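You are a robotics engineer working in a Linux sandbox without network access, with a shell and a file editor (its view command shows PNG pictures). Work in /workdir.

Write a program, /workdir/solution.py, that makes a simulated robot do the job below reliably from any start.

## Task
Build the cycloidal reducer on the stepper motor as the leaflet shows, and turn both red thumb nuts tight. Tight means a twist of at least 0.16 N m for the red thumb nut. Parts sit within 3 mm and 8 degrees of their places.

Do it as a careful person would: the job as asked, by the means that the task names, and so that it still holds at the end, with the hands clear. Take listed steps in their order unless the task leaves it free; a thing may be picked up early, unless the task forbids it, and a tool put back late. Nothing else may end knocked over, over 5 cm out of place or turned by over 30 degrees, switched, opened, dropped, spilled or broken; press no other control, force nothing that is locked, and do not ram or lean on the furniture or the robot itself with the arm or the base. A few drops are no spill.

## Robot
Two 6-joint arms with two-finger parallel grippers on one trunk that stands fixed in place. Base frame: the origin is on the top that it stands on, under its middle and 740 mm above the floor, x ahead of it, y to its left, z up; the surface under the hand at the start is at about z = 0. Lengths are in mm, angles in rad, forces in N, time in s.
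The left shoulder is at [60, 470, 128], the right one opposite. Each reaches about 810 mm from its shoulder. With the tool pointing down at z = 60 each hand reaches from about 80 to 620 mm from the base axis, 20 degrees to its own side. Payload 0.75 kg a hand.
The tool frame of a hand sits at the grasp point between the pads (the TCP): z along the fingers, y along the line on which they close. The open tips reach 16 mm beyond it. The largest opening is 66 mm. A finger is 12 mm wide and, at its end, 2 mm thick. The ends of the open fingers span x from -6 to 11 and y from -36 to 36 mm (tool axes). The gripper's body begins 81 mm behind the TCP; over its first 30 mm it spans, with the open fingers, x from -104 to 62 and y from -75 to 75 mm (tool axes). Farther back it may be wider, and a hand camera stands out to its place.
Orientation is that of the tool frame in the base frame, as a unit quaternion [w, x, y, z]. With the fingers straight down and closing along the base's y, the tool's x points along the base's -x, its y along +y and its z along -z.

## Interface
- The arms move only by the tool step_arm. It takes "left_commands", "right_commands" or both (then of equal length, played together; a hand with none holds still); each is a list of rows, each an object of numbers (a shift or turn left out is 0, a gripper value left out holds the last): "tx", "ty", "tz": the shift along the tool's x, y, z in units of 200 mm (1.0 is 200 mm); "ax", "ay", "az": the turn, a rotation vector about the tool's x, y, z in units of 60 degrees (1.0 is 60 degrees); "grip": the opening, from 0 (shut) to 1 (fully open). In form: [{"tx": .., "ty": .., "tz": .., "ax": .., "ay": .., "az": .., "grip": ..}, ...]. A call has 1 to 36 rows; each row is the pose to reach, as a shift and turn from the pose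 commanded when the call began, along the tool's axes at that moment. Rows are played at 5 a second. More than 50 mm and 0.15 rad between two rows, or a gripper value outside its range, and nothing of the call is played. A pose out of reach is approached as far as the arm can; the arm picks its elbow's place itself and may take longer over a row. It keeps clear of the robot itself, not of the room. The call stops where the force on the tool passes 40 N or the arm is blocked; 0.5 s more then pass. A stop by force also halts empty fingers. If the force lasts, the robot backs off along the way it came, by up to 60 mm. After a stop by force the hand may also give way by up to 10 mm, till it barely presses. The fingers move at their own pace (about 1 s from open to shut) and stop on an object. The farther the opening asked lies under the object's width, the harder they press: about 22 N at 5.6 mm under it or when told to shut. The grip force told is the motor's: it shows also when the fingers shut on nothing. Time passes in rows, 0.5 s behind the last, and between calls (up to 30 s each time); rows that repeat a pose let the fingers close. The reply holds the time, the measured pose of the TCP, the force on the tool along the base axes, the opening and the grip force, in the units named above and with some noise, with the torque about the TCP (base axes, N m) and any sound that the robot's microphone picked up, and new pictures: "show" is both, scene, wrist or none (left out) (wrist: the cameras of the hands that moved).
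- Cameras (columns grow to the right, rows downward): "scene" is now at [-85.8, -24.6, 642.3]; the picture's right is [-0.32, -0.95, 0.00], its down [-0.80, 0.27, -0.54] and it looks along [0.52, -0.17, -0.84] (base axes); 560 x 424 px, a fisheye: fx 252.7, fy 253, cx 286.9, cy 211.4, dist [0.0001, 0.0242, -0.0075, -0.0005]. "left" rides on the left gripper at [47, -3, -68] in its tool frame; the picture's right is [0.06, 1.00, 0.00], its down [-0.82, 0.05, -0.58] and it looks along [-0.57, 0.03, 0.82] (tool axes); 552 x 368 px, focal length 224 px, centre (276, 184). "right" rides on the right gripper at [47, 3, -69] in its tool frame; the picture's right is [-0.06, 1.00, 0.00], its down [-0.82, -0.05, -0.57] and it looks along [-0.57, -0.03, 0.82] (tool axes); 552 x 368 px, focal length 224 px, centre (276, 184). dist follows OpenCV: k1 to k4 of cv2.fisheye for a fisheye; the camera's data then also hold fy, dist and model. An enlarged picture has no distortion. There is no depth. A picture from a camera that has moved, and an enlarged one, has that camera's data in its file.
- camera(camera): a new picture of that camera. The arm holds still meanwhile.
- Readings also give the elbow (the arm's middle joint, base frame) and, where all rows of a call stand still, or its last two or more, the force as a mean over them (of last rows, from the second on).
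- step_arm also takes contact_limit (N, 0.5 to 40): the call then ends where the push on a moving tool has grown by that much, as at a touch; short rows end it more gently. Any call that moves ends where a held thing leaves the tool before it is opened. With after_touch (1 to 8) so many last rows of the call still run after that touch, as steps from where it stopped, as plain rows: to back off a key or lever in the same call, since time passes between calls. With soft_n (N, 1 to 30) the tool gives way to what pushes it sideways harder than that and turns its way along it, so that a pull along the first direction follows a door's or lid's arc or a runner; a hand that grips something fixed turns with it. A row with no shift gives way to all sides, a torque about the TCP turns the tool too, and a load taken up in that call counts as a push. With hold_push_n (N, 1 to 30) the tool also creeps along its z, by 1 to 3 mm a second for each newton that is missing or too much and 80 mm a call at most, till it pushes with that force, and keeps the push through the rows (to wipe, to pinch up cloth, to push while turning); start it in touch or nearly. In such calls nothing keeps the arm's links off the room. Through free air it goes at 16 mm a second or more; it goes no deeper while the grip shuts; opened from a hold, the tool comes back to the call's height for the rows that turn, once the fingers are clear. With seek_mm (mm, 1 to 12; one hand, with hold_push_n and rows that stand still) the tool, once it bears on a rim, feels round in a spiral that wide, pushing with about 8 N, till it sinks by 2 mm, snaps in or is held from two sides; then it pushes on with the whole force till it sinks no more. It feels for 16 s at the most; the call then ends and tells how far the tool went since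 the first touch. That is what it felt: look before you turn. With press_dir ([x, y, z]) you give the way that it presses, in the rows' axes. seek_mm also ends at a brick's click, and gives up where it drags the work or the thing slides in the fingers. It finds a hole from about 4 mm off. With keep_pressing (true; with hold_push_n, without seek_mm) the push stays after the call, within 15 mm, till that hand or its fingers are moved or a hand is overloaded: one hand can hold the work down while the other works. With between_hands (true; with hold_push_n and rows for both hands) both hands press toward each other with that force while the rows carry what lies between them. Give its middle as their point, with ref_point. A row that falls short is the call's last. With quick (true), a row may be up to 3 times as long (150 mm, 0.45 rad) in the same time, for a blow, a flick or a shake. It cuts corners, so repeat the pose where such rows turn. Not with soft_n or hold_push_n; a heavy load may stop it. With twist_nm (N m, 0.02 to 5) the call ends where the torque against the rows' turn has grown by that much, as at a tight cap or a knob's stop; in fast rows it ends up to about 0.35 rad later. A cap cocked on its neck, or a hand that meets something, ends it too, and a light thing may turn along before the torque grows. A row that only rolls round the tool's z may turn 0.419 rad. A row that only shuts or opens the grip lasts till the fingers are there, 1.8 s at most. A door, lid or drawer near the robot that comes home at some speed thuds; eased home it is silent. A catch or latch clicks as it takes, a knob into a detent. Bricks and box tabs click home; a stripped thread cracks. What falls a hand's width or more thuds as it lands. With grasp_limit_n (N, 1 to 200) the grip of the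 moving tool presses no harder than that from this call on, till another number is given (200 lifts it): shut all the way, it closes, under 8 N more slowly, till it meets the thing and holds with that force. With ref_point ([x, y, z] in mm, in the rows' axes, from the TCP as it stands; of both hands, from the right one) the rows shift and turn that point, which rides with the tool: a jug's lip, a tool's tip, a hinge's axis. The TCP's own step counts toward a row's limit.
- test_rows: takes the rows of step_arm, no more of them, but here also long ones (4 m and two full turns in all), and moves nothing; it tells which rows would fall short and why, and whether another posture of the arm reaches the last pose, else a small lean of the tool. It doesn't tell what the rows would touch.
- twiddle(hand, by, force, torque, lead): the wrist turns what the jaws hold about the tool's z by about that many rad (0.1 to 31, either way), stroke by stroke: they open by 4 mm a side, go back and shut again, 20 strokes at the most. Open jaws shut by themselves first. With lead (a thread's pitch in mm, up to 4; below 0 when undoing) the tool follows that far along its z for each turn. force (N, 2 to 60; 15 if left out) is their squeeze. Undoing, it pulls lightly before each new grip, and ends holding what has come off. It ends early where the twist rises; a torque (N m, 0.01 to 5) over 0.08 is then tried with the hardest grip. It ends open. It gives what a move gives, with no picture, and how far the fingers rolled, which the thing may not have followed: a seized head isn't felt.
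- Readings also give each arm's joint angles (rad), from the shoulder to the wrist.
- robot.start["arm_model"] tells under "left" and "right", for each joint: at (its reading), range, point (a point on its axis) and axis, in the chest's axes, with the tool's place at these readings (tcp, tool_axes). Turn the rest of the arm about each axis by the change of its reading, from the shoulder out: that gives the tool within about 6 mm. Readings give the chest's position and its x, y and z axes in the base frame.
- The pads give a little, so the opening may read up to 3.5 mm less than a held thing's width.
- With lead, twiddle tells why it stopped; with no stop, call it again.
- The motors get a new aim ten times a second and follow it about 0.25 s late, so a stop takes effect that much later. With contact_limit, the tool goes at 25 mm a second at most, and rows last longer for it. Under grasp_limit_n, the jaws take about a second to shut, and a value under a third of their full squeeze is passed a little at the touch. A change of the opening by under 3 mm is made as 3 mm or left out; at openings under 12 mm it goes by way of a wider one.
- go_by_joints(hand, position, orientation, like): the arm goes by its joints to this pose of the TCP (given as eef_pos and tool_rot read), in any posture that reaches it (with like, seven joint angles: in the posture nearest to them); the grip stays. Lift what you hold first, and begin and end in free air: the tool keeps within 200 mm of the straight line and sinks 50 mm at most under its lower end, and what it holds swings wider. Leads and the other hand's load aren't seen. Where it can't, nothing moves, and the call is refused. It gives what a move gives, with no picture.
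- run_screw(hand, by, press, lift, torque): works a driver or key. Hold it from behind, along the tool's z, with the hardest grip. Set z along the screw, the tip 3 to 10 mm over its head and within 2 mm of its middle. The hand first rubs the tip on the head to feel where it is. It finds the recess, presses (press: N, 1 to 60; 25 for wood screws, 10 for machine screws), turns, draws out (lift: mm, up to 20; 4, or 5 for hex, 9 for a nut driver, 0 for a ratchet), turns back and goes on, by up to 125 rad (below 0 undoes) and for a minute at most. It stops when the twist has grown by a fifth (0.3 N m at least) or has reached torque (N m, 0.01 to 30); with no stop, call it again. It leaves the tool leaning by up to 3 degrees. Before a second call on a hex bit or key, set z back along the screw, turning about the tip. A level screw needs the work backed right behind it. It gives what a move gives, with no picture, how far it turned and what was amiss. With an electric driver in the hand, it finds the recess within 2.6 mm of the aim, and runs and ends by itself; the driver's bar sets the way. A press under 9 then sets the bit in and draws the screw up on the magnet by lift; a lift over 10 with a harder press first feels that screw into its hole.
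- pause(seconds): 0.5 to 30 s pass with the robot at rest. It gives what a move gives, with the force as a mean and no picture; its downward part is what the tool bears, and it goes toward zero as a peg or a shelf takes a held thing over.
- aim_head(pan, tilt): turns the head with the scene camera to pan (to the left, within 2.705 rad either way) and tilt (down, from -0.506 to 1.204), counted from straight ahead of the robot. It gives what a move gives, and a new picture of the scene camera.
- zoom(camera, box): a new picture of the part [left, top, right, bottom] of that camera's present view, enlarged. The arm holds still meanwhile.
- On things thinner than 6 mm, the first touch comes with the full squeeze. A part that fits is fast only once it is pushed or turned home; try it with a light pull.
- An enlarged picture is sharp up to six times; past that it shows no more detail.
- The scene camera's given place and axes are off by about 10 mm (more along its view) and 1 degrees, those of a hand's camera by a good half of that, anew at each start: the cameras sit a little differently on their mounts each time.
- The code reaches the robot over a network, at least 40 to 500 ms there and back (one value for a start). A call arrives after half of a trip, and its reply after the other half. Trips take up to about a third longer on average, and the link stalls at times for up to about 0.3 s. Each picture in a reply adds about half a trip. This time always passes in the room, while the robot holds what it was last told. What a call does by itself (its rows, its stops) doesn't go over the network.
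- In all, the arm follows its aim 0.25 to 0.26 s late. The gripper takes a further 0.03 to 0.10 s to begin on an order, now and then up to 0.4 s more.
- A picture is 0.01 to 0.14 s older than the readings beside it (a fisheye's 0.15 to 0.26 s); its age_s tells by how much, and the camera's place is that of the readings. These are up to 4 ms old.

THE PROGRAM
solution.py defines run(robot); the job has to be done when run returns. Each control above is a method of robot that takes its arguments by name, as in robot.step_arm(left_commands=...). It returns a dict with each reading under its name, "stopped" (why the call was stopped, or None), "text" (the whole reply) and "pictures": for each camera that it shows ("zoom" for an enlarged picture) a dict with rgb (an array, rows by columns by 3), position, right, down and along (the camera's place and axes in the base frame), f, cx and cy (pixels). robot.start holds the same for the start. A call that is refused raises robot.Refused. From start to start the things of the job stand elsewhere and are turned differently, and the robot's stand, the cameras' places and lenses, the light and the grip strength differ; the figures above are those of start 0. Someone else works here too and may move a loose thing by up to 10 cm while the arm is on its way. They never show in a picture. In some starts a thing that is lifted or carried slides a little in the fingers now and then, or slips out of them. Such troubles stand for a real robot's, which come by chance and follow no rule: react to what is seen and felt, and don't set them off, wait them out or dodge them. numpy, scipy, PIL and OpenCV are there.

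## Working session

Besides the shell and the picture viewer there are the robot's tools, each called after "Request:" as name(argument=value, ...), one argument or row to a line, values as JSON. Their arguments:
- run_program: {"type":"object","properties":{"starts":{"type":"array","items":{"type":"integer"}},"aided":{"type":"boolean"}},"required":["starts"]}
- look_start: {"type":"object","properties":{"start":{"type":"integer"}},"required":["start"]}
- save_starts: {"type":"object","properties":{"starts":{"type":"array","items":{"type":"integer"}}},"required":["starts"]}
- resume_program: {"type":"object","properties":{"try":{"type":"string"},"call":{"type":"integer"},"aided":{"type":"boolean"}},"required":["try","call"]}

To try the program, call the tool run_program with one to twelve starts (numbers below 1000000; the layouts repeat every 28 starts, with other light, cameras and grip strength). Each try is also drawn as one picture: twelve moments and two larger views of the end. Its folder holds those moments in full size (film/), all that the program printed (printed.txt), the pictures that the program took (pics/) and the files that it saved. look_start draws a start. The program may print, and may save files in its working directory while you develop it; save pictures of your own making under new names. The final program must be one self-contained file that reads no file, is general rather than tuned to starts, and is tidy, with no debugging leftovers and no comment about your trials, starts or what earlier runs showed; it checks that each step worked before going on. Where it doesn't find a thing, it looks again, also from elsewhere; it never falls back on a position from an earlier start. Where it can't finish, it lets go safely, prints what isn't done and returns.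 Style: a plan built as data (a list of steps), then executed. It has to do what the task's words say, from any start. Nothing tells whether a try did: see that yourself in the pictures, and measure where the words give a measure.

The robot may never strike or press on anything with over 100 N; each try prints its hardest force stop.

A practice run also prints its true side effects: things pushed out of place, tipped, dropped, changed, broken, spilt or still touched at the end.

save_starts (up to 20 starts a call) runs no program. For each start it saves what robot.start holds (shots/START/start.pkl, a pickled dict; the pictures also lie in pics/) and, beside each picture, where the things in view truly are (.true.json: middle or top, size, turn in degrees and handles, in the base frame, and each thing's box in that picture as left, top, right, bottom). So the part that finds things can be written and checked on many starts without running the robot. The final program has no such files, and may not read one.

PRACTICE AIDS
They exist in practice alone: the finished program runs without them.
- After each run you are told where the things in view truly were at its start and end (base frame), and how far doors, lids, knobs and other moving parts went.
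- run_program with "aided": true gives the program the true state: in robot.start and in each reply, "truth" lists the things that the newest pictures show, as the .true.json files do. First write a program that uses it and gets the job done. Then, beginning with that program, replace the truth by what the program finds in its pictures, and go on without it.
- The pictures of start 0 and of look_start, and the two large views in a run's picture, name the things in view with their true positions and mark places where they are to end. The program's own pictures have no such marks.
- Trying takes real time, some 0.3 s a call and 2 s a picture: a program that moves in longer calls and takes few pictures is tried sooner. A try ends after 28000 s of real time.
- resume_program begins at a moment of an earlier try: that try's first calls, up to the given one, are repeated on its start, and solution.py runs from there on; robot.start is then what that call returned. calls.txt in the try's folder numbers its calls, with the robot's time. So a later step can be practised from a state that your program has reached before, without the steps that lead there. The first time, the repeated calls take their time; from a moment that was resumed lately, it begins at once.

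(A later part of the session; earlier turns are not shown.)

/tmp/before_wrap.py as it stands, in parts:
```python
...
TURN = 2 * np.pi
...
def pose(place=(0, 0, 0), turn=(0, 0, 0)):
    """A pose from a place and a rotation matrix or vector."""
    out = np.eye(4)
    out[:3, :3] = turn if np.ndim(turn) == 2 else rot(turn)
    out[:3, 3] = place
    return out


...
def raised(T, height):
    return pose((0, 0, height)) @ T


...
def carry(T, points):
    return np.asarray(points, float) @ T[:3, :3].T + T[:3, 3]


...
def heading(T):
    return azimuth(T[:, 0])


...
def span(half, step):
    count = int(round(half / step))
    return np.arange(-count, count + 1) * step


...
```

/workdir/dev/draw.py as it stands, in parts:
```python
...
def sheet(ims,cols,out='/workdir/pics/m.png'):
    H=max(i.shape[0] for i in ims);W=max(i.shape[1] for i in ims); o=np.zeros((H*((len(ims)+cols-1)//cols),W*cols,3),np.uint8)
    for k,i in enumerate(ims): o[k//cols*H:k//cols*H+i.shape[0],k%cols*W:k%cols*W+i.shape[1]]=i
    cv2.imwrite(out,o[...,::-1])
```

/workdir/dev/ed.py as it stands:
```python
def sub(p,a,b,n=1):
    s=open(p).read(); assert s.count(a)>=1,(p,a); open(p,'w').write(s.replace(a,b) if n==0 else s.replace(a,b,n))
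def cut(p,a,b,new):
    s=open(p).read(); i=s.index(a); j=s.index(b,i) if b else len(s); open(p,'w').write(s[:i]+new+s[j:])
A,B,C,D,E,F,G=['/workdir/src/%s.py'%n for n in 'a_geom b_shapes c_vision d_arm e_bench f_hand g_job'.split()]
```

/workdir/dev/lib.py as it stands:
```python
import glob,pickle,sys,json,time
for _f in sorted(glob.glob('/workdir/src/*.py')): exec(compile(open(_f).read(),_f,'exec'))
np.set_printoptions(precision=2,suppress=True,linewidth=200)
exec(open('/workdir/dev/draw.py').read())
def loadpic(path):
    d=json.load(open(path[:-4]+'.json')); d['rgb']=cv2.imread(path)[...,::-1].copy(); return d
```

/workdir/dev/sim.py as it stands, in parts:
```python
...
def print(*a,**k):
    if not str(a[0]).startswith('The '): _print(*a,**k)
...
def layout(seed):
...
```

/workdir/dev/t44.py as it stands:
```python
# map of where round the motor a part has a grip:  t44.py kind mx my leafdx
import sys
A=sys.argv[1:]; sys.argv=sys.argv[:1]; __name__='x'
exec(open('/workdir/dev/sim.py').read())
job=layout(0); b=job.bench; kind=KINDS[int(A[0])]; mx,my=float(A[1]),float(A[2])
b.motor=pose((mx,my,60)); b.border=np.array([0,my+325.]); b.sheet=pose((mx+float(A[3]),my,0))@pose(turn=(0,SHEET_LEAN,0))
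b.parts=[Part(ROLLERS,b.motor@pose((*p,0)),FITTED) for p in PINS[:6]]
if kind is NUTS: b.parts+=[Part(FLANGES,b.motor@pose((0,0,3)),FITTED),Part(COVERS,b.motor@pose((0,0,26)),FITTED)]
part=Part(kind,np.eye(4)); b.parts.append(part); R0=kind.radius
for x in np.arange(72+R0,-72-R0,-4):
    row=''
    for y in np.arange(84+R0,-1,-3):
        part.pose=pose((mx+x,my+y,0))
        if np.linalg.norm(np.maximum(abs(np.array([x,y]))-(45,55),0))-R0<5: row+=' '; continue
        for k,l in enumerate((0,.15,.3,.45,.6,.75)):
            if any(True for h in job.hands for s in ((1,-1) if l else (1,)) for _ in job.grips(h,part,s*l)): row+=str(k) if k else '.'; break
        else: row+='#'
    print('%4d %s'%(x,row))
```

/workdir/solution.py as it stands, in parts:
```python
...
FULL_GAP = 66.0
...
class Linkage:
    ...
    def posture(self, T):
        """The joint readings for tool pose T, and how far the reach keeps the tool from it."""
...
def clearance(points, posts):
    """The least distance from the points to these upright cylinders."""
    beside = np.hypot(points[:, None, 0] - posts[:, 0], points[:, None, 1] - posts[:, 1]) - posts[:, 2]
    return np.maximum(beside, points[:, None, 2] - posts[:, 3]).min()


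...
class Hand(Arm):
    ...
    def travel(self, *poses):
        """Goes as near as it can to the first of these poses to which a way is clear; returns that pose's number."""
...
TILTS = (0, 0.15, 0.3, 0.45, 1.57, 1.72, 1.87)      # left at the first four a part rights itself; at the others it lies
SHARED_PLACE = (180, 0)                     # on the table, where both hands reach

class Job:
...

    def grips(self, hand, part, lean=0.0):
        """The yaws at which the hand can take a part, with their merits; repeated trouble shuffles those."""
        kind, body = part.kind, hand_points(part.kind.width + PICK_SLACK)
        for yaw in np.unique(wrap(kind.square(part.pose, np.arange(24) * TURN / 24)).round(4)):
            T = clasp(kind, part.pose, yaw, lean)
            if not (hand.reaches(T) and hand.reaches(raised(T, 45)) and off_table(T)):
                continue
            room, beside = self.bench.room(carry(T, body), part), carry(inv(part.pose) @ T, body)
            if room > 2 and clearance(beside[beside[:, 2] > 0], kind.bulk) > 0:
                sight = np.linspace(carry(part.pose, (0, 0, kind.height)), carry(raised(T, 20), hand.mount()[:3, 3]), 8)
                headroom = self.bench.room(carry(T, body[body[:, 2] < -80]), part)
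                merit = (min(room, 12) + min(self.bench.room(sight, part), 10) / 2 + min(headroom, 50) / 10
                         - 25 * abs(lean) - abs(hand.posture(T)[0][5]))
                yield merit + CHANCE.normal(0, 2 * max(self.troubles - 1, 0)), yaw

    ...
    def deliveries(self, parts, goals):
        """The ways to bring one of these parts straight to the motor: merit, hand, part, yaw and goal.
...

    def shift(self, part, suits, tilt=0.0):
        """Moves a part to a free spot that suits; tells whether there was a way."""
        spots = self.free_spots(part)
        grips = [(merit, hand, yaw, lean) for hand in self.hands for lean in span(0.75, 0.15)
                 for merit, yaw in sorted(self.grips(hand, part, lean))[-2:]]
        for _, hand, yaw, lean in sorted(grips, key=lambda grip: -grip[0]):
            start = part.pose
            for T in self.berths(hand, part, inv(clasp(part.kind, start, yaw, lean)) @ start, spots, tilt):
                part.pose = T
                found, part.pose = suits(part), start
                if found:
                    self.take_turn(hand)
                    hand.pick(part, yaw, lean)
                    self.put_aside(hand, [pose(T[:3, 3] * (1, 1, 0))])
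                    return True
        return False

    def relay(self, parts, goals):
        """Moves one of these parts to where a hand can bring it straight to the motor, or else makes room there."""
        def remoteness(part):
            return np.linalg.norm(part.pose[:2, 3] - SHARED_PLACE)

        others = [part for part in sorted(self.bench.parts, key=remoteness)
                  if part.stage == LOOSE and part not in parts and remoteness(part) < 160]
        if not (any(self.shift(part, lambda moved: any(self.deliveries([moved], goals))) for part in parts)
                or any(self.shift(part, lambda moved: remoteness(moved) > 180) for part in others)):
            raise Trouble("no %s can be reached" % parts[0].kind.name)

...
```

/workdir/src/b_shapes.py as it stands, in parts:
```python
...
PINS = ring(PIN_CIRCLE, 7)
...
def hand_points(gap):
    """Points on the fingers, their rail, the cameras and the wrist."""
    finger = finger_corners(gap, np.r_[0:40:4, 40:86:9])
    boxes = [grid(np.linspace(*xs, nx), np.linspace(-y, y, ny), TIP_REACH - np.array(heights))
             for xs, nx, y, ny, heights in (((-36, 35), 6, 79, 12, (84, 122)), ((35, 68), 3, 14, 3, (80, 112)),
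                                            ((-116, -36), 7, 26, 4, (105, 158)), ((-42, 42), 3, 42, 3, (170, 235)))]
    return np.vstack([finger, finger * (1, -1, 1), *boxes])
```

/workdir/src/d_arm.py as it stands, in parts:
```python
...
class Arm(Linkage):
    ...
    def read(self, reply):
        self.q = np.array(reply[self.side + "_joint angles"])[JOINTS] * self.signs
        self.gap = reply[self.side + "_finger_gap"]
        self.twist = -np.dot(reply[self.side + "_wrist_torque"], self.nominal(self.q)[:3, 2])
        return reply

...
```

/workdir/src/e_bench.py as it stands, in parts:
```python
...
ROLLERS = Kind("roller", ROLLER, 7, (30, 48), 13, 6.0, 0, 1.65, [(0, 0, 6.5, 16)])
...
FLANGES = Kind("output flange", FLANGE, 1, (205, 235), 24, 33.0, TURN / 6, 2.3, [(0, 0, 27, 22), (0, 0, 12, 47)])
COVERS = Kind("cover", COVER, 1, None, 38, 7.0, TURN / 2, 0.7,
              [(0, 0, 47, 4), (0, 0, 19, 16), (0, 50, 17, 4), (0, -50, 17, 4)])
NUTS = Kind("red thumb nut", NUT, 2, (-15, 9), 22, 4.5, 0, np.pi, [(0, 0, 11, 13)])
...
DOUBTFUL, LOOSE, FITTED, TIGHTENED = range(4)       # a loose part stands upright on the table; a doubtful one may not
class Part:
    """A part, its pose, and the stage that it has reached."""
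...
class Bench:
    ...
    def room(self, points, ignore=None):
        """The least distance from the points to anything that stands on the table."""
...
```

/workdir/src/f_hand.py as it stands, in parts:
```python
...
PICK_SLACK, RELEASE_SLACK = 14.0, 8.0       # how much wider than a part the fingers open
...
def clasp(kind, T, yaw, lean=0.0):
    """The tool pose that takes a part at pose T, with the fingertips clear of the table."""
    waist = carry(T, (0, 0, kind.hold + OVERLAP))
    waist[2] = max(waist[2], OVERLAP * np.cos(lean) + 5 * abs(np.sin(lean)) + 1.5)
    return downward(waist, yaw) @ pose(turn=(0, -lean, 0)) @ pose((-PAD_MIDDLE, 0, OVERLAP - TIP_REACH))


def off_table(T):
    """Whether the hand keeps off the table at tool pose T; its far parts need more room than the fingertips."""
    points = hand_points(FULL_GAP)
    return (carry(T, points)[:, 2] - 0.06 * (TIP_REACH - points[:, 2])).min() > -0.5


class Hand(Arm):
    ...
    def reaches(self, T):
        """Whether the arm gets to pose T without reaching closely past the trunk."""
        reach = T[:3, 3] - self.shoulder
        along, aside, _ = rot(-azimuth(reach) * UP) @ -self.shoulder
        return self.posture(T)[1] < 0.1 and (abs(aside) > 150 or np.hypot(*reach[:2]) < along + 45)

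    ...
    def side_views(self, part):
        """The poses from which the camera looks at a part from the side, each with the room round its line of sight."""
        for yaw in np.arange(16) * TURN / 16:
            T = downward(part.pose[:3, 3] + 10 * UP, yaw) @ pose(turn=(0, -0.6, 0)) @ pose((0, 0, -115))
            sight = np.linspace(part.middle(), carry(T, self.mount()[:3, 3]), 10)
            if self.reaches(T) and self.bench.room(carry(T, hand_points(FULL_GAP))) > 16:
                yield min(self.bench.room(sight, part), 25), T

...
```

```bash
cd /workdir && cat > dev/t46.py <<'E'
import sys
A=sys.argv[1:]; sys.argv=sys.argv[:1]; __name__='x'
exec(open('/workdir/dev/sim.py').read())
job=layout(45); b=job.bench; kind=NUTS
print(b.sheet[:3,3],heading(b.sheet))
part=min(b.parts,key=lambda p:np.hypot(*(p.pose[:2,3]-(395,-7))))
b.parts=[Part(ROLLERS,b.motor@pose((*p,0)),FITTED) for p in PINS]+[Part(FLANGES,b.motor@pose((0,0,3)),FITTED),Part(COVERS,b.motor@pose((0,0,26)),FITTED),part]
body=hand_points(kind.width+PICK_SLACK)
for h in job.hands:
  for lean in span(.75,.15):
    row=''
    for yaw in np.arange(24)*TURN/24:
        T=clasp(kind,part.pose,yaw,lean); r=b.room(carry(T,body),part)
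        row+='%4.0f%s'%(r,' ' if h.reaches(T) and h.reaches(raised(T,45)) and off_table(T) else 'x') if r>-6 else '   . '
    print(h.side[0],'%5.2f'%lean,row)
E
python3 dev/t46.py;  (python3 dev/t44.py 0 330 -30 160 > /tmp/m0.txt & python3 dev/t44.py 4 330 -30 160 > /tmp/m4.txt & wait); paste /tmp/m0.txt /tmp/m4.txt | head -14
```

```text
[530.82   6.1    0.  ] 0.022864079456202637
l -0.75    .    .    .    1x  -0x  -1x  -5x   .    .    .    .    .    .    .    .    .    .    .    .    .    .   -2x   .    . 
l -0.60    .    .   -1x   1   -1   -1    .    .    .    .    .    .    .    .    .    .    .    .    .    .    .   -4x   1x   . 
l -0.45    8x   8x   4x   1   -1   -4    .    .    .    .    .    .    .    .    .    .    .    .    .    .    .    .   -0x   4x
l -0.30    6x   6x   4x   1   -2    .    .    .    .    .    .    .    .    .    .    .    .    .    .    .    .    .    .    3x
l -0.15   -4x  -3x  -5x  -1    .    .    .    .    .    .    .    .    .    .    .    .    .    .    .    .    .    .    .   -6x
l  0.00    .    .    .    .    .    .    .    .    .    .    .    .    .   -5    .    .    .    .    .    .    .    .    .    . 
l  0.15    .    .    .    .    .    .    .    .    .    .    .    .   -1x   3x   2x  -3    .    .    .    .    .    .    .    . 
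l  0.30    .    .    .    .    .    .    .    .    .    .    .    0x   6x   9x   4x   1   -4    .    .    .    .    .    .    . 
l  0.45    .    .    .    .    .    .    .    .    .    .   -3x   5x  11x  10x   5x   2   -0    .    .    .    .    .    .    . 
l  0.60    .    .    .    .    .    .    .    .    .    .    1x   6x  11x   9x   5x   2   -0   -2    .    .    .    .    .    . 
l  0.75    .    .    .    .    .    .    .    .    .   -3x   2x   6x  11x   9x   5x   2   -1   -1    .    .    .    .    .    . 
r -0.75    .    .    .    1x  -0x  -1x  -5x   .    .    .    .    .    .    .    .    .    .    .    .    .    .   -2x   .    . 
r -0.60    .    .   -1x   1x  -1x  -1x   .    .    .    .    .    .    .    .    .    .    .    .    .    .    .   -4    1x   . 
r -0.45    8x   8x   4x   1x  -1x  -4x   .    .    .    .    .    .    .    .    .    .    .    .    .    .    .    .   -0    4x
r -0.30    6x   6x   4x   1x  -2x   .    .    .    .    .    .    .    .    .    .    .    .    .    .    .    .    .    .    3x
r -0.15   -4x  -3x  -5x  -1x   .    .    .    .    .    .    .    .    .    .    .    .    .    .    .    .    .    .    .   -6 
r  0.00    .    .    .    .    .    .    .    .    .    .    .    .    .   -5    .    .    .    .    .    .    .    .    .    . 
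r  0.15    .    .    .    .    .    .    .    .    .    .    .    .   -1x   3x   2x  -3x   .    .    .    .    .    .    .    . 
r  0.30    .    .    .    .    .    .    .    .    .    .    .    0x   6x   9x   4x   1x  -4x   .    .    .    .    .    .    . 
r  0.45    .    .    .    .    .    .    .    .    .    .   -3    5x  11x  10x   5x   2x  -0x   .    .    .    .    .    .    . 
r  0.60    .    .    .    .    .    .    .    .    .    .    1x   6x  11x   9x   5x   2x  -0x  -2x   .    .    .    .    .    . 
r  0.75    .    .    .    .    .    .    .    .    .   -3    2x   6x  11x   9x   5x   2x  -1x  -1x   .    .    .    .    .    . 
  78 ...............................	  83 ...........111111111111222221111
  74 ...............................	  79 ...........111111111111122211111
  70 ..............................1	  75 ............11111111111122111111
  66 ......................12211..11	  71 ........111111111111111122211111
  62 ...................111123311111	  67 ....1111111111111111111122233111
  58 ...............111111#########3	  63 .....1111111111111111111######22
  54 ..........                     	  59 .....111111                     
  50 .........                      	  55 ......1111                      
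  46 .........                      	  51 ...111111                       
  42 .........                      	  47 .11111111                       
  38 ........1                      	  43 111111111                       
  34 ......123                      	  39 111111111                       
  30 ...111123                      	  35 111111112                       
  26 .....112#                      	  31 111111122                       
```

```bash
cd /workdir && python3 - <<'E'
exec(open('/workdir/dev/ed.py').read())
sub(G,'''    def grips(self, hand, part, lean=0.0):
        """The yaws at which the hand can take a part, with their merits; repeated trouble shuffles those."""''',
'''    def grips(self, hand, part, lean=0.0, margin=MARGINS[0]):
        """The yaws at which the hand can take a part, with their merits; repeated trouble shuffles those."""''')
sub(G,"if room > 2 and clearance(","if room > margin and clearance(")
sub(G,'''SHARED_PLACE = (180, 0) ''','''MARGINS = (2.0, 0.0)                        # the room left round the open hand: as a rule, and for want of better
SHARED_PLACE = (180, 0) ''')
sub(G,"def shift(self, part, suits, tilt=0.0):","def shift(self, part, suits, tilt=0.0, margin=MARGINS[0]):")
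sub(G,"sorted(self.grips(hand, part, lean))[-2:]]","sorted(self.grips(hand, part, lean, margin))[-2:]]")
sub(G,'''        if not (any(self.shift(part, lambda moved: any(self.deliveries([moved], goals))) for part in parts)
''','''        if not (any(self.shift(part, lambda moved: any(self.deliveries([moved], goals)), 0.0, margin)
                    for margin in MARGINS for part in parts)
''')
E
python3 dev/sim.py 45 1 v; python3 build.py && cat dev/lint.py | head -30; python3 dev/lint.py; awk 'length>120' solution.py; cat dev/replay.py; cat build.py; cat dev/head.py dev/x5.py
```

```text
45 [330. -30.] ok 15s ~rout(83,-277)l-0.45>(192,0) ~lcov(400,232)l0.00>(192,0) ~lred(341,69)l0.30>(192,0) ~lred(395,-7)l-0.30>(192,0)
import ast,re,collections
t=open('/workdir/solution.py').read(); tree=ast.parse(t)
words=collections.Counter(re.findall(r'[A-Za-z_]\w*',re.sub(r'"""[\s\S]*?"""|#.*','',t)))
print('once:',[n for n in {x.name for x in ast.walk(tree) if isinstance(x,(ast.FunctionDef,ast.ClassDef))}|{x.id for x in ast.walk(tree) if isinstance(x,ast.Name) and isinstance(x.ctx,ast.Store)}|{x.attr for x in ast.walk(tree) if isinstance(x,ast.Attribute) and isinstance(x.ctx,ast.Store)} if words[n]<2])
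for f in ast.walk(tree):
    if isinstance(f,ast.FunctionDef):
        st={x.id for x in ast.walk(f) if isinstance(x,ast.Name) and isinstance(x.ctx,ast.Store)}|{a.arg for a in f.args.args}
        ld={x.id for x in ast.walk(f) if isinstance(x,ast.Name) and isinstance(x.ctx,ast.Load)}
        u=st-ld-{'_','self'}
        if u: print('unused in',f.name,u)
import builtins
defs={x.name for x in ast.walk(tree) if isinstance(x,(ast.FunctionDef,ast.ClassDef))}|{x.id for x in ast.walk(tree) if isinstance(x,ast.Name) and isinstance(x.ctx,ast.Store)}|{x.arg for x in ast.walk(tree) if isinstance(x,ast.arg)}|{(a.asname or a.name) for x in ast.walk(tree) if isinstance(x,(ast.Import,ast.ImportFrom)) for a in x.names}|{x.name for x in ast.walk(tree) if isinstance(x,ast.ExceptHandler)}|set(dir(builtins))
print('undefined',{x.id for x in ast.walk(tree) if isinstance(x,ast.Name)}-defs)
once: ['run']
unused in lost {'step'}
unused in get_bearings {'step'}
unused in untaught {'step'}
undefined set()
        views = sorted(self.side_views(part), key=lambda view: 2 * abs(self.posture(view[1])[0] - self.q).sum() - view[0])
# replay.py FOLDER : plays the recorded replies to solution.py and compares its calls
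import sys,pickle,json,glob,os,time,numpy as np,cv2
d='/workdir/runs/'+sys.argv[1]; L=pickle.load(open(d+'/log.pkl','rb'))[1]
os.chdir('/tmp')
def loadpic(path):
    x=json.load(open(path[:-4]+'.json')); x['rgb']=cv2.imread(path)[...,::-1].copy(); return x
P=sorted(glob.glob(d+'/pics/*.png'),key=lambda f:int(os.path.basename(f).split('_')[0]))[3:]
class Stop(BaseException): pass
class R:
    start=L[0][2]; Refused=KeyError; n=0; worst=0
    def __getattr__(s,name):
        def call(**kw):
            s.n+=1
            if s.n>=len(L) or L[s.n][0]!=name: print('diverged at',s.n,name,'of',len(L)); raise Stop
            old=L[s.n][1]
            if name=='step_arm':
                k=list(kw)[0]
                if k not in old: print('other hand at',s.n); raise Stop
                s.worst=max(s.worst,max(abs(kw[k][-1][a]-old[k][-1][a])*200 for a in('tx','ty','tz')))
            r=dict(L[s.n][2]); r['pictures']={f[:-4].split('_')[-1]:loadpic(f) for f in ([P.pop(0)] if name in('camera','zoom','aim_head') else [])}
            return r
        return call
G={}; exec(compile(open('/workdir/solution.py').read(),'solution.py','exec'),G)
r=R(); t=time.time()
try: G['run'](r)
except Stop: pass
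print(sys.argv[1],r.n,len(L)-1,'worst %.2f mm'%r.worst,'%.0fs'%(time.time()-t))
import glob,sys,re
t=''.join(open(f).read() for f in sorted(glob.glob('src/*.py')))
if len(sys.argv)==1: t=re.sub(r'(?m)^ *note\(.*\n','',t)
for f in sys.argv[1:]: t+=open(f).read()
open('solution.py','w').write(t.rstrip('\n')+'\n')
compile(t,'solution.py','exec')

import pickle, time
np.set_printoptions(precision=2,suppress=True,linewidth=200)
LOG=[]; SPY=[None]; FITS=[]; _out=open('log.txt','w')
def say(*a):
    print('[%d]'%SPY[0].n,*a,file=_out,flush=True)
def truth(shape):
    names=[k.name for k in KINDS if k.shape is shape and k.period]
    if shape is MOTOR: names=['lobed disc','output flange']
    return ' '.join('T:%s%d/%d'%(t['name'][0],t['yaw'],t['tilt']) for t in (LOG[-1][2].get('truth') or []) if t['name'] in names and (shape is not MOTOR or t['centre'][2]>60))
STATES={}
def checkpoint(job,k):
    b=job.bench
    STATES[k]=(SPY[0].n,pickle.dumps(dict(motor=b.motor,sheet=b.sheet,border=b.border,head=job.head_error,parts=[(KINDS.index(p.kind),p.pose,p.stage,p.off) for p in b.parts],
        hands=[{n:v for n,v in h.__dict__.items() if n not in('robot','bench','part')} for h in job.hands])))
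    say('CHECKPOINT',k); pickle.dump(STATES,open('states.pkl','wb'))
def restore(job,blob):
    d=pickle.loads(blob); b=job.bench; b.motor,b.sheet,b.border,job.head_error=d['motor'],d['sheet'],d['border'],d['head']
    for k,T,f,*o in d['parts']: p=Part(KINDS[k],T); p.stage=int(f); p.off=o[0] if o else np.eye(4); b.parts.append(p)
    for h,v in zip(job.hands,d['hands']): h.__dict__.update(v); h.taught=True
def note(tag,hand=None,*a):
    if tag=='CHECKPOINT': return checkpoint(hand,sum(max(p.stage-1,0) for p in hand.bench.parts)) if all(h.taught for h in hand.hands) else 0
    if tag=='TROUBLE' and not isinstance(a[0],Trouble):
        import traceback; say('CRASH',traceback.format_exc())
    if tag=='world':
        T={(t['name'],)+tuple(int(v) for v in t['centre'])+(t.get('tilt'),) for l in LOG[-3:] for t in (l[2].get('truth') or []) if t['name'] in [k.name for k in KINDS]}
        return say('world',' '.join('%s(%d,%d,%d/%s)'%(t[0][:3],*t[1:]) for t in sorted(T)))
    if a and isinstance(a[0],Fit):
        f=a[0]; s='%.2f %d'%(f.share,f.hits)
        if len(a)>1:
            view,shape,T=a[1:4]; d=vector(inv(T)@view.pose@f.T); s+=' f%d d %s %s sd %s'%(view.f,d[:3],np.degrees(d[3:]),np.sqrt(np.diag(f.covariance))[:3])
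            FITS.append(dict(n=SPY[0].n,tag=tag,side=hand.side,pic=view.picture,pose=view.pose,T=f.T,prior=T,shape=[k for k,v in globals().items() if v is shape][0],tool=hand.here(),gap=hand.gap,q=hand.q,blockers=[(b if isinstance(b,Hull) else [k for k,v in globals().items() if v is b][0],B,m) and (b.planes if isinstance(b,Hull) else [k for k,v in globals().items() if v is b][0],B,m) for b,B,m in getattr(view,'blockers',[])]))
            if tag=='load': g=inv(hand.here())@view.pose@f.T; s+=' in-hand %s axis %s'%(g[:3,3],np.degrees(g[:2,2]))
        say(hand.side[0],tag,s,truth(a[2]) if len(a)>1 else '')
    elif hand is not None: say(hand.side[0],tag,*a,'F',hand.force,'gap',hand.gap)
    else: say(tag,*a)
_search=View.search
def _s(self,shape,T,blockers=(),*a,**k):
    self.blockers=blockers; return _search(self,shape,T,blockers,*a,**k)
View.search=_s
class Spy:
    def __init__(s,robot):
        s._r=robot; s.start=robot.start; s.Refused=robot.Refused; s.n=0; LOG.append(('start',{},robot.start)); SPY[0]=s
    def __getattr__(s,name):
        def call(**kw):
            r=getattr(s._r,name)(**kw); s.n+=1; LOG.append((name,kw,{k:v for k,v in r.items() if k!='pictures'}))
            for p in r.get('pictures',{}).values(): p['call']=s.n
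            if r.get('stopped'): say('%s STOPPED: %s'%(name,r['stopped']))
            extra=[l for l in r.get('text','').split('\n') if l and not l.startswith(('t:','stops so far','left','right','chest','head'))]
            if extra and name not in('camera','zoom','aim_head'): say(name,'TEXT',' | '.join(extra)[:400])
            return r
        return call
def save():
    pickle.dump((FITS,LOG),open('log.pkl','wb'))
_read=Arm.read
def _r(self,reply):
    self.force=np.array(reply[self.side+"_force"]); return _read(self,reply)
Arm.read=_r
_run=run; _init=Job.__init__
def print(*a,**k):
    import builtins
    if k or not str(a[0]).startswith('Trouble'): builtins.print(*a,**k)
def run(robot):
    robot=Spy(robot)
    if 'RESUME' in globals():
        robot.start=pickle.loads(RESUME[2])
        def init(s,r): _init(s,r); restore(s,RESUME[1])
        Job.__init__=init
    try: _run(robot)
    except Exception:
        import traceback; print(traceback.format_exc()[-400:])
    save()
```

```bash
cd /workdir && python3 - <<'E'
exec(open('/workdir/dev/ed.py').read())
sub(F,'''        views = sorted(self.side_views(part), key=lambda view: 2 * abs(self.posture(view[1])[0] - self.q).sum() - view[0])
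        self.opening = FULL_GAP
        self.travel(*(T for _, T in views))
''','''        views = [(2 * abs(self.posture(T)[0] - self.q).sum() - room, T) for room, T in self.side_views(part)]
        self.opening = FULL_GAP
        self.travel(*(T for _, T in sorted(views, key=lambda view: view[0])))
''')
E
python3 build.py && awk 'length>120' solution.py; (python3 dev/replay.py 039_start96 & python3 dev/replay.py 039_start112 & wait); python3 build.py dev/head.py dev/x5.py
```

```text
Trouble while trying to lay the cover over the flange and the studs: the right arm was stopped on its way.
diverged at 319 go_by_joints of 738
039_start112 319 737 worst 73.42 mm 36s
Trouble while trying to lay the cover over the flange and the studs: the right arm was stopped on its way.
diverged at 359 go_by_joints of 746
039_start96 359 745 worst 94.68 mm 41s
```

Request:
run_program(
  starts=[17,45,21,16,23],
  aided=true,
)

```text
start 17: the program ran to its end; ended at 1477 s after 755 calls; force stops 0; side effects: none; picture: runs/042_start17/film.png
truly, at the start (base frame, mm): roller middle [250.0, -160.0, 8.0], turned -73.0 degrees; roller middle [240.0, -118.0, 8.0], turned -89.0 degrees; roller middle [288.0, 104.0, 8.0], turned -70.0 degrees; roller middle [339.0, 64.0, 8.0], turned 140.0 degrees; roller middle [250.0, 227.0, 8.0], turned -41.0 degrees; lobed disc middle [162.0, 214.0, 10.0], turned 92.0 degrees; output flange middle [170.0, -126.0, 24.0], turned -10.0 degrees; cover middle [160.0, 71.0, 8.0], turned 178.0 degrees; red thumb nut middle [315.0, -344.0, 7.0], turned -6.0 degrees; red thumb nut middle [300.0, -187.0, 7.0], turned 101.0 degrees; leaflet middle [513.0, 82.0, 133.0], turned -81.0 degrees; brass thumb nut middle [265.0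, 375.0, 7.0], turned 90.0 degrees; brass thumb nut middle [205.0, 375.0, 7.0], turned 90.0 degrees; toothed rack middle [270.0, 476.0, 16.0], turned 86.0 degrees; cover plate middle [355.0, 475.0, 9.0], turned -2.0 degrees; toothed rack middle [194.0, 475.0, 16.0], turned -87.0 degrees
truly, at the end (base frame, mm): roller middle [245.0, 37.0, 68.0], turned -32.0 degrees; roller middle [318.0, 20.0, 68.0], turned -94.0 degrees; roller middle [304.0, -9.0, 68.0], turned 41.0 degrees; roller middle [271.0, -17.0, 68.0], turned 81.0 degrees; roller middle [304.0, 50.0, 68.0], turned 113.0 degrees; roller middle [271.0, 57.0, 68.0], turned 64.0 degrees; lobed disc middle [283.0, 21.0, 70.0], turned 120.0 degrees; output flange middle [280.0, 20.0, 87.0], turned -60.0 degrees; cover middle [280.0, 21.0, 94.0], turned -90.0 degrees; red thumb nut middle [280.0, -36.0, 97.0], turned 122.0 degrees; red thumb nut middle [280.0, 76.0, 97.0], turned -78.0 degrees; brass thumb nut middle [265.0, 375.0, 7.0], turned 90.0 degrees; toothed rack middle [270.0, 476.0, 16.0], turned 86.0 degrees; brass thumb nut middle [205.0, 375.0, 7.0], turned 90.0 degrees; cover plate middle [355.0, 475.0, 9.0], turned -2.0 degrees; toothed rack middle [194.0, 475.0, 16.0], turned -87.0 degrees
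The left hand has tightened a nut with 0.27 N m.
The right hand has tightened a nut with 0.24 N m.
The reducer is built, and both nuts are tight.

start 45: the program ran to its end; ended at 1355 s after 834 calls; force stops 0; side effects: none; picture: runs/042_start45/film.png
truly, at the start (base frame, mm): roller middle [250.0, -160.0, 8.0], turned -73.0 degrees; roller middle [240.0, -118.0, 8.0], turned -89.0 degrees; roller middle [288.0, 104.0, 8.0], turned -70.0 degrees; roller middle [339.0, 64.0, 8.0], turned 140.0 degrees; roller middle [250.0, 227.0, 8.0], turned -41.0 degrees; lobed disc middle [162.0, 214.0, 10.0], turned 92.0 degrees; output flange middle [170.0, -126.0, 24.0], turned -10.0 degrees; cover middle [161.0, 71.0, 8.0], turned 178.0 degrees; red thumb nut middle [315.0, -344.0, 7.0], turned -6.0 degrees; red thumb nut middle [300.0, -187.0, 7.0], turned 101.0 degrees; leaflet middle [513.0, 82.0, 133.0], turned -81.0 degrees; brass thumb nut middle [265.0, 375.0, 7.0], turned 90.0 degrees; brass thumb nut middle [205.0, 375.0, 7.0], turned 90.0 degrees; toothed rack middle [271.0, 475.0, 16.0], turned 86.0 degrees; cover plate middle [355.0, 475.0, 9.0], turned -2.0 degrees; toothed rack middle [195.0, 474.0, 16.0], turned -87.0 degrees
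truly, at the end (base frame, mm): roller middle [245.0, 36.0, 68.0], turned -30.0 degrees; roller middle [318.0, 20.0, 68.0], turned -107.0 degrees; roller middle [271.0, -17.0, 68.0], turned 129.0 degrees; roller middle [246.0, 3.0, 68.0], turned -98.0 degrees; roller middle [304.0, 50.0, 68.0], turned 26.0 degrees; roller middle [271.0, 57.0, 68.0], turned -7.0 degrees; roller middle [303.0, -10.0, 68.0], turned -143.0 degrees; lobed disc middle [283.0, 21.0, 70.0], turned 120.0 degrees; output flange middle [280.0, 20.0, 87.0], turned 58.0 degrees; cover middle [279.0, 21.0, 94.0], turned -90.0 degrees; red thumb nut middle [280.0, -36.0, 97.0], turned 121.0 degrees; red thumb nut middle [280.0, 76.0, 97.0], turned 94.0 degrees; brass thumb nut middle [265.0, 375.0, 7.0], turned 90.0 degrees; toothed rack middle [271.0, 475.0, 16.0], turned 86.0 degrees; brass thumb nut middle [205.0, 375.0, 7.0], turned 90.0 degrees; cover plate middle [355.0, 475.0, 9.0], turned -2.0 degrees
The left hand has tightened a nut with 0.27 N m.
The right hand has tightened a nut with 0.27 N m.
The reducer is built, and both nuts are tight.

start 21: the program ran to its end; ended at 1274 s after 801 calls; force stops 0; side effects: none; picture: runs/042_start21/film.png
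truly, at the start (base frame, mm): roller middle [436.0, -122.0, 8.0], turned 118.0 degrees; roller middle [431.0, 62.0, 8.0], turned 157.0 degrees; roller middle [287.0, 27.0, 8.0], turned -36.0 degrees; roller middle [378.0, 217.0, 8.0], turned 92.0 degrees; lobed disc middle [218.0, -190.0, 10.0], turned 22.0 degrees; output flange middle [230.0, -65.0, 24.0], turned 54.0 degrees; cover middle [369.0, -239.0, 8.0], turned -61.0 degrees; red thumb nut middle [95.0, -247.0, 7.0], turned 168.0 degrees; red thumb nut middle [386.0, -352.0, 7.0], turned -23.0 degrees; leaflet middle [590.0, -197.0, 133.0], turned -88.0 degrees; brass thumb nut middle [315.0, 275.0, 7.0], turned 90.0 degrees; brass thumb nut middle [255.0, 275.0, 7.0], turned 90.0 degrees; toothed rack middle [320.0, 376.0, 16.0], turned 86.0 degrees; cover plate middle [405.0, 375.0, 9.0], turned -2.0 degrees; toothed rack middle [244.0, 375.0, 16.0], turned -87.0 degrees
truly, at the end (base frame, mm): roller middle [368.0, -80.0, 68.0], turned -73.0 degrees; roller middle [295.0, -64.0, 68.0], turned -152.0 degrees; roller middle [354.0, -110.0, 68.0], turned 113.0 degrees; roller middle [354.0, -50.0, 68.0], turned -19.0 degrees; roller middle [322.0, -117.0, 68.0], turned 171.0 degrees; roller middle [296.0, -97.0, 68.0], turned 112.0 degrees; roller middle [322.0, -43.0, 68.0], turned 52.0 degrees; lobed disc middle [333.0, -80.0, 70.0], turned -60.0 degrees; output flange middle [330.0, -80.0, 87.0], turned -60.0 degrees; cover middle [330.0, -80.0, 94.0], turned -91.0 degrees; red thumb nut middle [330.0, -136.0, 97.0], turned -37.0 degrees; red thumb nut middle [330.0, -24.0, 97.0], turned 18.0 degrees; toothed rack middle [320.0, 376.0, 16.0], turned 86.0 degrees; toothed rack middle [244.0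, 375.0, 16.0], turned -87.0 degrees; cover plate middle [405.0, 375.0, 9.0], turned -2.0 degrees; brass thumb nut middle [315.0, 275.0, 7.0], turned 90.0 degrees
The right hand has tightened a nut with 0.26 N m.
The right hand has tightened a nut with 0.30 N m.
The reducer is built, and both nuts are tight.

start 16: the program ran to its end; ended at 1160 s after 728 calls; force stops 0; side effects: none; picture: runs/042_start16/film.png
truly, at the start (base frame, mm): roller middle [287.0, 221.0, 8.0], turned -7.0 degrees; roller middle [281.0, 122.0, 8.0], turned -177.0 degrees; roller middle [348.0, -114.0, 8.0], turned 167.0 degrees; roller middle [317.0, 89.0, 8.0], turned -84.0 degrees; lobed disc middle [44.0, 109.0, 10.0], turned 31.0 degrees; output flange middle [386.0, 0.0, 24.0], turned -19.0 degrees; cover middle [218.0, -249.0, 8.0], turned -109.0 degrees; red thumb nut middle [211.0, 52.0, 7.0], turned -166.0 degrees; red thumb nut middle [129.0, 113.0, 7.0], turned -161.0 degrees; leaflet middle [562.0, -71.0, 133.0], turned -87.0 degrees; brass thumb nut middle [265.0, 325.0, 7.0], turned 90.0 degrees; brass thumb nut middle [205.0, 325.0, 7.0], turned 90.0 degrees; toothed rack middle [271.0, 425.0, 16.0], turned 86.0 degrees; cover plate middle [355.0, 425.0, 9.0], turned -2.0 degrees; toothed rack middle [195.0, 424.0, 16.0], turned -87.0 degrees
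truly, at the end (base frame, mm): roller middle [304.0, -60.0, 68.0], turned 159.0 degrees; roller middle [318.0, -30.0, 68.0], turned 93.0 degrees; roller middle [246.0, -47.0, 68.0], turned -94.0 degrees; roller middle [272.0, 7.0, 68.0], turned -71.0 degrees; roller middle [271.0, -67.0, 68.0], turned 99.0 degrees; roller middle [246.0, -13.0, 68.0], turned -5.0 degrees; roller middle [303.0, 0.0, 68.0], turned -79.0 degrees; lobed disc middle [283.0, -30.0, 70.0], turned 0.0 degrees; output flange middle [281.0, -30.0, 87.0], turned 120.0 degrees; cover middle [280.0, -31.0, 94.0], turned -90.0 degrees; red thumb nut middle [280.0, -86.0, 97.0], turned -138.0 degrees; red thumb nut middle [280.0, 26.0, 97.0], turned -142.0 degrees; toothed rack middle [271.0, 425.0, 16.0], turned 86.0 degrees; cover plate middle [355.0, 425.0, 9.0], turned -2.0 degrees; brass thumb nut middle [265.0, 325.0, 7.0], turned 90.0 degrees; toothed rack middle [195.0, 424.0, 16.0], turned -87.0 degrees
The right hand has tightened a nut with 0.29 N m.
The left hand has tightened a nut with 0.26 N m.
The reducer is built, and both nuts are tight.

start 23: the program ran to its end; ended at 1259 s after 825 calls; force stops 0; side effects: none; picture: runs/042_start23/film.png
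truly, at the start (base frame, mm): roller middle [295.0, 144.0, 8.0], turned -57.0 degrees; roller middle [411.0, -41.0, 8.0], turned 120.0 degrees; roller middle [240.0, 179.0, 8.0], turned -4.0 degrees; roller middle [387.0, -136.0, 8.0], turned 40.0 degrees; roller middle [255.0, 142.0, 8.0], turned 22.0 degrees; lobed disc middle [380.0, 155.0, 10.0], turned 75.0 degrees; output flange middle [231.0, -262.0, 24.0], turned 125.0 degrees; cover middle [356.0, -255.0, 8.0], turned -103.0 degrees; red thumb nut middle [267.0, 81.0, 7.0], turned 95.0 degrees; red thumb nut middle [232.0, -15.0, 7.0], turned -63.0 degrees; brass thumb nut middle [315.0, 375.0, 7.0], turned 90.0 degrees; brass thumb nut middle [255.0, 375.0, 7.0], turned 90.0 degrees; leaflet middle [615.0, -4.0, 133.0], turned -88.0 degrees; toothed rack middle [321.0, 475.0, 16.0], turned 86.0 degrees; toothed rack middle [245.0, 474.0, 16.0], turned -87.0 degrees; cover plate middle [405.0, 475.0, 9.0], turned -2.0 degrees
truly, at the end (base frame, mm): roller middle [321.0, 58.0, 68.0], turned 36.0 degrees; roller middle [296.0, 37.0, 68.0], turned -128.0 degrees; roller middle [368.0, 20.0, 68.0], turned 110.0 degrees; roller middle [354.0, -10.0, 68.0], turned 24.0 degrees; roller middle [322.0, -17.0, 68.0], turned 172.0 degrees; roller middle [353.0, 50.0, 68.0], turned 66.0 degrees; lobed disc middle [334.0, 20.0, 70.0], turned 60.0 degrees; output flange middle [330.0, 20.0, 87.0], turned -60.0 degrees; cover middle [331.0, 19.0, 94.0], turned 90.0 degrees; red thumb nut middle [330.0, -36.0, 97.0], turned -156.0 degrees; red thumb nut middle [330.0, 76.0, 97.0], turned -60.0 degrees; toothed rack middle [321.0, 475.0, 16.0], turned 86.0 degrees; brass thumb nut middle [315.0, 375.0, 7.0],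 turned 90.0 degrees; brass thumb nut middle [255.0, 375.0, 7.0], turned 90.0 degrees; toothed rack middle [245.0, 474.0, 16.0], turned -87.0 degrees; cover plate middle [405.0, 475.0, 9.0], turned -2.0 degrees
The right hand has tightened a nut with 0.24 N m.
The left hand has tightened a nut with 0.26 N m.
The reducer is built, and both nuts are tight.
```

```bash
cd /workdir; cat dev/ev.sh; bash dev/ev.sh 042 | cut -c1-260
```

```text
#!/bin/bash
# ev.sh RUN [start] : events
for d in /workdir/runs/$1_start${2:-*}; do echo "== ${d##*/}"; grep -E "DROP|TROUBLE|STOPPED|found|madeout 0.[0-6]" $d/log.txt | sed 's/ F \[.*//; s/ d \[.*//; s/ motor \[.*//; s/red thumb //; s/TROUBLE/!/; s/step_arm //; s/; the commanded.*//' | grep -v "stopped on its way" | cut -c1-130 | tr -s ' ' | tr '\n' ';'; echo; done
== 042_start16
[59] ! the roller is not where it was;[67] l found roller [238.35 268.92 5.65] slant 1;
== 042_start17

== 042_start21
[124] ! the roller is not where it was;[133] l found roller [221. 219.53 10.18] slant 1;
== 042_start23

== 042_start45
[32] ! the roller is not where it was;[41] l found roller [228.19 276.65 7.3 ] slant 1;
```

```bash
cd /workdir && grep -n -B2 -A1 go_by_joints runs/040_start21/calls.txt | tail -8; cat > solution.py <<'E'
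def run(robot):
    print(robot.start.get("stopped")); print(robot.start.get("text","")[:900])
E
```

```text
1:1 2.1 s go_by_joints
2:2 3.3 s go_by_joints
3-3 4.5 s aim_head
--
401-401 508.4 s step_arm
402-402 510.3 s step_arm
403:403 511.1 s go_by_joints
404-404 512.3 s step_arm
```

Request:
resume_program(
  try="040_start17",
  call=210,
)

```text
start 17: the program ran to its end; ended at 343 s after 0 calls; force stops 0; side effects: cy roller2 is still touched; picture: runs/043_start17/film.png
truly, at the start (base frame, mm): roller middle [250.0, -160.0, 8.0], turned -73.0 degrees; roller middle [240.0, -118.0, 8.0], turned -89.0 degrees; roller middle [288.0, 104.0, 8.0], turned -70.0 degrees; roller middle [339.0, 64.0, 8.0], turned 140.0 degrees; roller middle [250.0, 227.0, 8.0], turned -41.0 degrees; lobed disc middle [162.0, 214.0, 10.0], turned 92.0 degrees; output flange middle [170.0, -126.0, 24.0], turned -10.0 degrees; cover middle [160.0, 71.0, 8.0], turned 178.0 degrees; red thumb nut middle [315.0, -344.0, 7.0], turned -6.0 degrees; red thumb nut middle [300.0, -187.0, 7.0], turned 101.0 degrees; leaflet middle [513.0, 82.0, 133.0], turned -81.0 degrees; brass thumb nut middle [265.0, 375.0, 7.0], turned 90.0 degrees; brass thumb nut middle [205.0, 375.0, 7.0], turned 90.0 degrees; toothed rack middle [270.0, 476.0, 16.0], turned 86.0 degrees; cover plate middle [355.0, 475.0, 9.0], turned -2.0 degrees; toothed rack middle [194.0, 475.0, 16.0], turned -87.0 degrees
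truly, at the end (base frame, mm): roller middle [318.0, 20.0, 68.0], turned -92.0 degrees; roller middle [246.0, 3.0, 68.0], turned -175.0 degrees; roller middle [339.0, 64.0, 8.0], turned 140.0 degrees; roller middle [271.0, 57.0, 68.0], turned 84.0 degrees; lobed disc middle [162.0, 214.0, 10.0], turned 92.0 degrees; output flange middle [170.0, -126.0, 24.0], turned -10.0 degrees; red thumb nut middle [315.0, -344.0, 7.0], turned -6.0 degrees; red thumb nut middle [300.0, -187.0, 7.0], turned 101.0 degrees; brass thumb nut middle [205.0, 375.0, 7.0], turned 90.0 degrees; brass thumb nut middle [265.0, 375.0, 7.0], turned 90.0 degrees; leaflet middle [513.0, 82.0, 133.0], turned -81.0 degrees
None
t: 342.5
left_eef_pos: [69.2, 28.0, 27.7]
left_tool_rot: [-0.215, -0.27, 0.934, -0.086]
left_force: [0.4, -0.6, -4.2]
left_wrist_torque: [-0.06, 0.03, -0.07]
left_finger_gap: 12.0
left_grasp_force: 22.0
left_joint angles: [1.367, 0.346, 0.0, 1.885, 0.609, 0.787, 1.518]
left_elbow: [92.0, 315.9, 390.2]
left hand out of reach, approached as far as the arm can: row 1 (row 1: the arm would meet the robot's body; short by 7.0 mm and 0.0 rad)
right_eef_pos: [272.0, -409.2, 270.5]
right_tool_rot: [-0.021, 0.006, 1.0, 0.009]
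right_force: [-0.3, -0.7, 0.5]
right_wrist_torque: [-0.03, 0.02, -0.01]
right_finger_gap: 21.4
right_grasp_force: 0.1
right_joint angles: [0.255, -0.424, 0.0, 1.847, 0.028, 1.754, 0.271]
right_elbow: [-6.9, -487.0, 426.0]
left joints allow a turn about the tool's z of: [0.524, 0.0]
chest position: [-0.2, 0.1, 128.0]
chest axes: [[1.0, 0.0, 0.0], [0.0, 1.0, 0.0], [0.0, 0.0, 1
```

```bash
cd /workdir && cat > solution.py <<'E'
def run(robot):
    print(robot.start.get("stopped")); print([l for l in robot.start.get("text","").split("\n") if "_rot" not in l and "elbow" not in l and "chest" not in l])
E
```

```text
(no output)
```

Request:
resume_program(
  try="040_start17",
  call=297,
)

```text
start 17: the program ran to its end; ended at 496 s after 0 calls; force stops 0; side effects: cy flange is still touched; picture: runs/044_start17/film.png
truly, at the start (base frame, mm): roller middle [250.0, -160.0, 8.0], turned -73.0 degrees; roller middle [240.0, -118.0, 8.0], turned -89.0 degrees; roller middle [288.0, 104.0, 8.0], turned -70.0 degrees; roller middle [339.0, 64.0, 8.0], turned 140.0 degrees; roller middle [250.0, 227.0, 8.0], turned -41.0 degrees; lobed disc middle [162.0, 214.0, 10.0], turned 92.0 degrees; output flange middle [170.0, -126.0, 24.0], turned -10.0 degrees; cover middle [160.0, 71.0, 8.0], turned 178.0 degrees; red thumb nut middle [315.0, -344.0, 7.0], turned -6.0 degrees; red thumb nut middle [300.0, -187.0, 7.0], turned 101.0 degrees; leaflet middle [513.0, 82.0, 133.0], turned -81.0 degrees; brass thumb nut middle [265.0, 375.0, 7.0], turned 90.0 degrees; brass thumb nut middle [205.0, 375.0, 7.0], turned 90.0 degrees; toothed rack middle [270.0, 476.0, 16.0], turned 86.0 degrees; cover plate middle [355.0, 475.0, 9.0], turned -2.0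 degrees; toothed rack middle [194.0, 475.0, 16.0], turned -87.0 degrees
truly, at the end (base frame, mm): roller middle [304.0, -10.0, 68.0], turned 154.0 degrees; roller middle [246.0, 3.0, 68.0], turned -175.0 degrees; roller middle [271.0, 57.0, 68.0], turned 84.0 degrees; lobed disc middle [162.0, 214.0, 10.0], turned 92.0 degrees; output flange middle [171.0, -124.0, 42.0], turned -10.0 degrees; cover middle [284.0, 180.0, 8.0], turned -45.0 degrees; brass thumb nut middle [265.0, 375.0, 7.0], turned 90.0 degrees; toothed rack middle [270.0, 476.0, 16.0], turned 86.0 degrees; brass thumb nut middle [205.0, 375.0, 7.0], turned 90.0 degrees; cover plate middle [355.0, 475.0, 9.0], turned -2.0 degrees; toothed rack middle [194.0, 475.0, 16.0], turned -87.0 degrees; leaflet middle [513.0, 82.0, 133.0], turned -81.0 degrees; leaflet middle [543.0, 640.0, 133.0], turned -90.0 degrees
None
['t: 496.1', 'left_eef_pos: [271.9, 405.2, 275.0]', 'left_force: [0.5, -1.1, -0.1]', 'left_wrist_torque: [-0.04, -0.03, 0.06]', 'left_finger_gap: 52.4', 'left_grasp_force: 0.0', 'left_joint angles: [0.278, -0.487, 0.0, 1.878, 0.023, 1.681, 0.29]', 'right_eef_pos: [173.0, -126.5, 67.7]', 'right_force: [0.4, -0.8, -5.0]', 'right_wrist_torque: [0.08, 0.05, 0.02]', 'right_finger_gap: 21.7', 'right_grasp_force: 22.4', 'right_joint angles: [1.241, 0.159, 0.0, 1.925, 0.024, 1.087, -0.529]', "right joints allow a turn about the tool's z of: [3.491, -2.443]", 'head pan, tilt: [-0.002, 1.051]']
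```

Request:
resume_program(
  try="040_start21",
  call=402,
)

```text
start 21: the program ran to its end; ended at 510 s after 0 calls; force stops 0; side effects: none; picture: runs/045_start21/film.png
truly, at the start (base frame, mm): roller middle [436.0, -122.0, 8.0], turned 118.0 degrees; roller middle [431.0, 62.0, 8.0], turned 157.0 degrees; roller middle [287.0, 27.0, 8.0], turned -36.0 degrees; roller middle [378.0, 217.0, 8.0], turned 92.0 degrees; lobed disc middle [218.0, -190.0, 10.0], turned 22.0 degrees; output flange middle [230.0, -65.0, 24.0], turned 54.0 degrees; cover middle [369.0, -239.0, 8.0], turned -61.0 degrees; red thumb nut middle [95.0, -247.0, 7.0], turned 168.0 degrees; red thumb nut middle [386.0, -352.0, 7.0], turned -23.0 degrees; leaflet middle [590.0, -197.0, 133.0], turned -88.0 degrees; brass thumb nut middle [315.0, 275.0, 7.0], turned 90.0 degrees; brass thumb nut middle [255.0, 275.0, 7.0], turned 90.0 degrees; toothed rack middle [320.0, 376.0, 16.0], turned 86.0 degrees; cover plate middle [405.0, 375.0, 9.0], turned -2.0 degrees; toothed rack middle [244.0, 375.0, 16.0], turned -87.0 degrees
truly, at the end (base frame, mm): roller middle [295.0, -64.0, 68.0], turned -152.0 degrees; roller middle [321.0, -42.0, 68.0], turned -51.0 degrees; roller middle [321.0, -117.0, 68.0], turned 160.0 degrees; roller middle [296.0, -97.0, 68.0], turned 111.0 degrees; lobed disc middle [333.0, -80.0, 70.0], turned -60.0 degrees; output flange middle [330.0, -80.0, 87.0], turned 0.0 degrees; cover middle [367.0, -240.0, 8.0], turned -62.0 degrees; red thumb nut middle [95.0, -247.0, 7.0], turned 168.0 degrees; leaflet middle [590.0, -197.0, 133.0], turned -88.0 degrees; toothed rack middle [320.0, 376.0, 16.0], turned 86.0 degrees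; toothed rack middle [244.0, 375.0, 16.0], turned -87.0 degrees; cover plate middle [405.0, 375.0, 9.0], turned -2.0 degrees; brass thumb nut middle [315.0, 275.0, 7.0], turned 90.0 degrees; brass thumb nut middle [255.0, 275.0, 7.0], turned 90.0 degrees; leaflet middle [593.0, 540.0, 133.0], turned -90.0 degrees; servo middle [245.0, 680.0, 22.0], turned -84.0 degrees
stopped in row 3 (right hand): the held thing left the tool; the commanded pose is now the measured one
['t: 510.3', 'left_eef_pos: [300.3, 400.7, 267.1]', 'left_force: [0.6, -0.7, -0.8]', 'left_wrist_torque: [0.02, 0.0, -0.02]', 'left_finger_gap: 27.2', 'left_grasp_force: 0.1', 'left_joint angles: [0.288, -0.353, 0.0, 1.799, -0.009, 1.696, 0.229]', 'right_eef_pos: [371.3, -242.8, 43.0]', 'right_force: [0.2, -0.7, 0.6]', 'right_wrist_torque: [0.06, -0.02, 0.05]', 'right_finger_gap: 0.0', 'right_grasp_force: 23.6', 'right_joint angles: [0.637, 0.255, 0.0, 1.881, -0.014, 1.012, 1.332]', "right joints allow a turn about the tool's z of: [1.745, -4.363]", 'head pan, tilt: [-0.002, 1.051]', 'stopped in row 3 (right hand): the held thing left the tool; the commanded pose is now the measured one']
```

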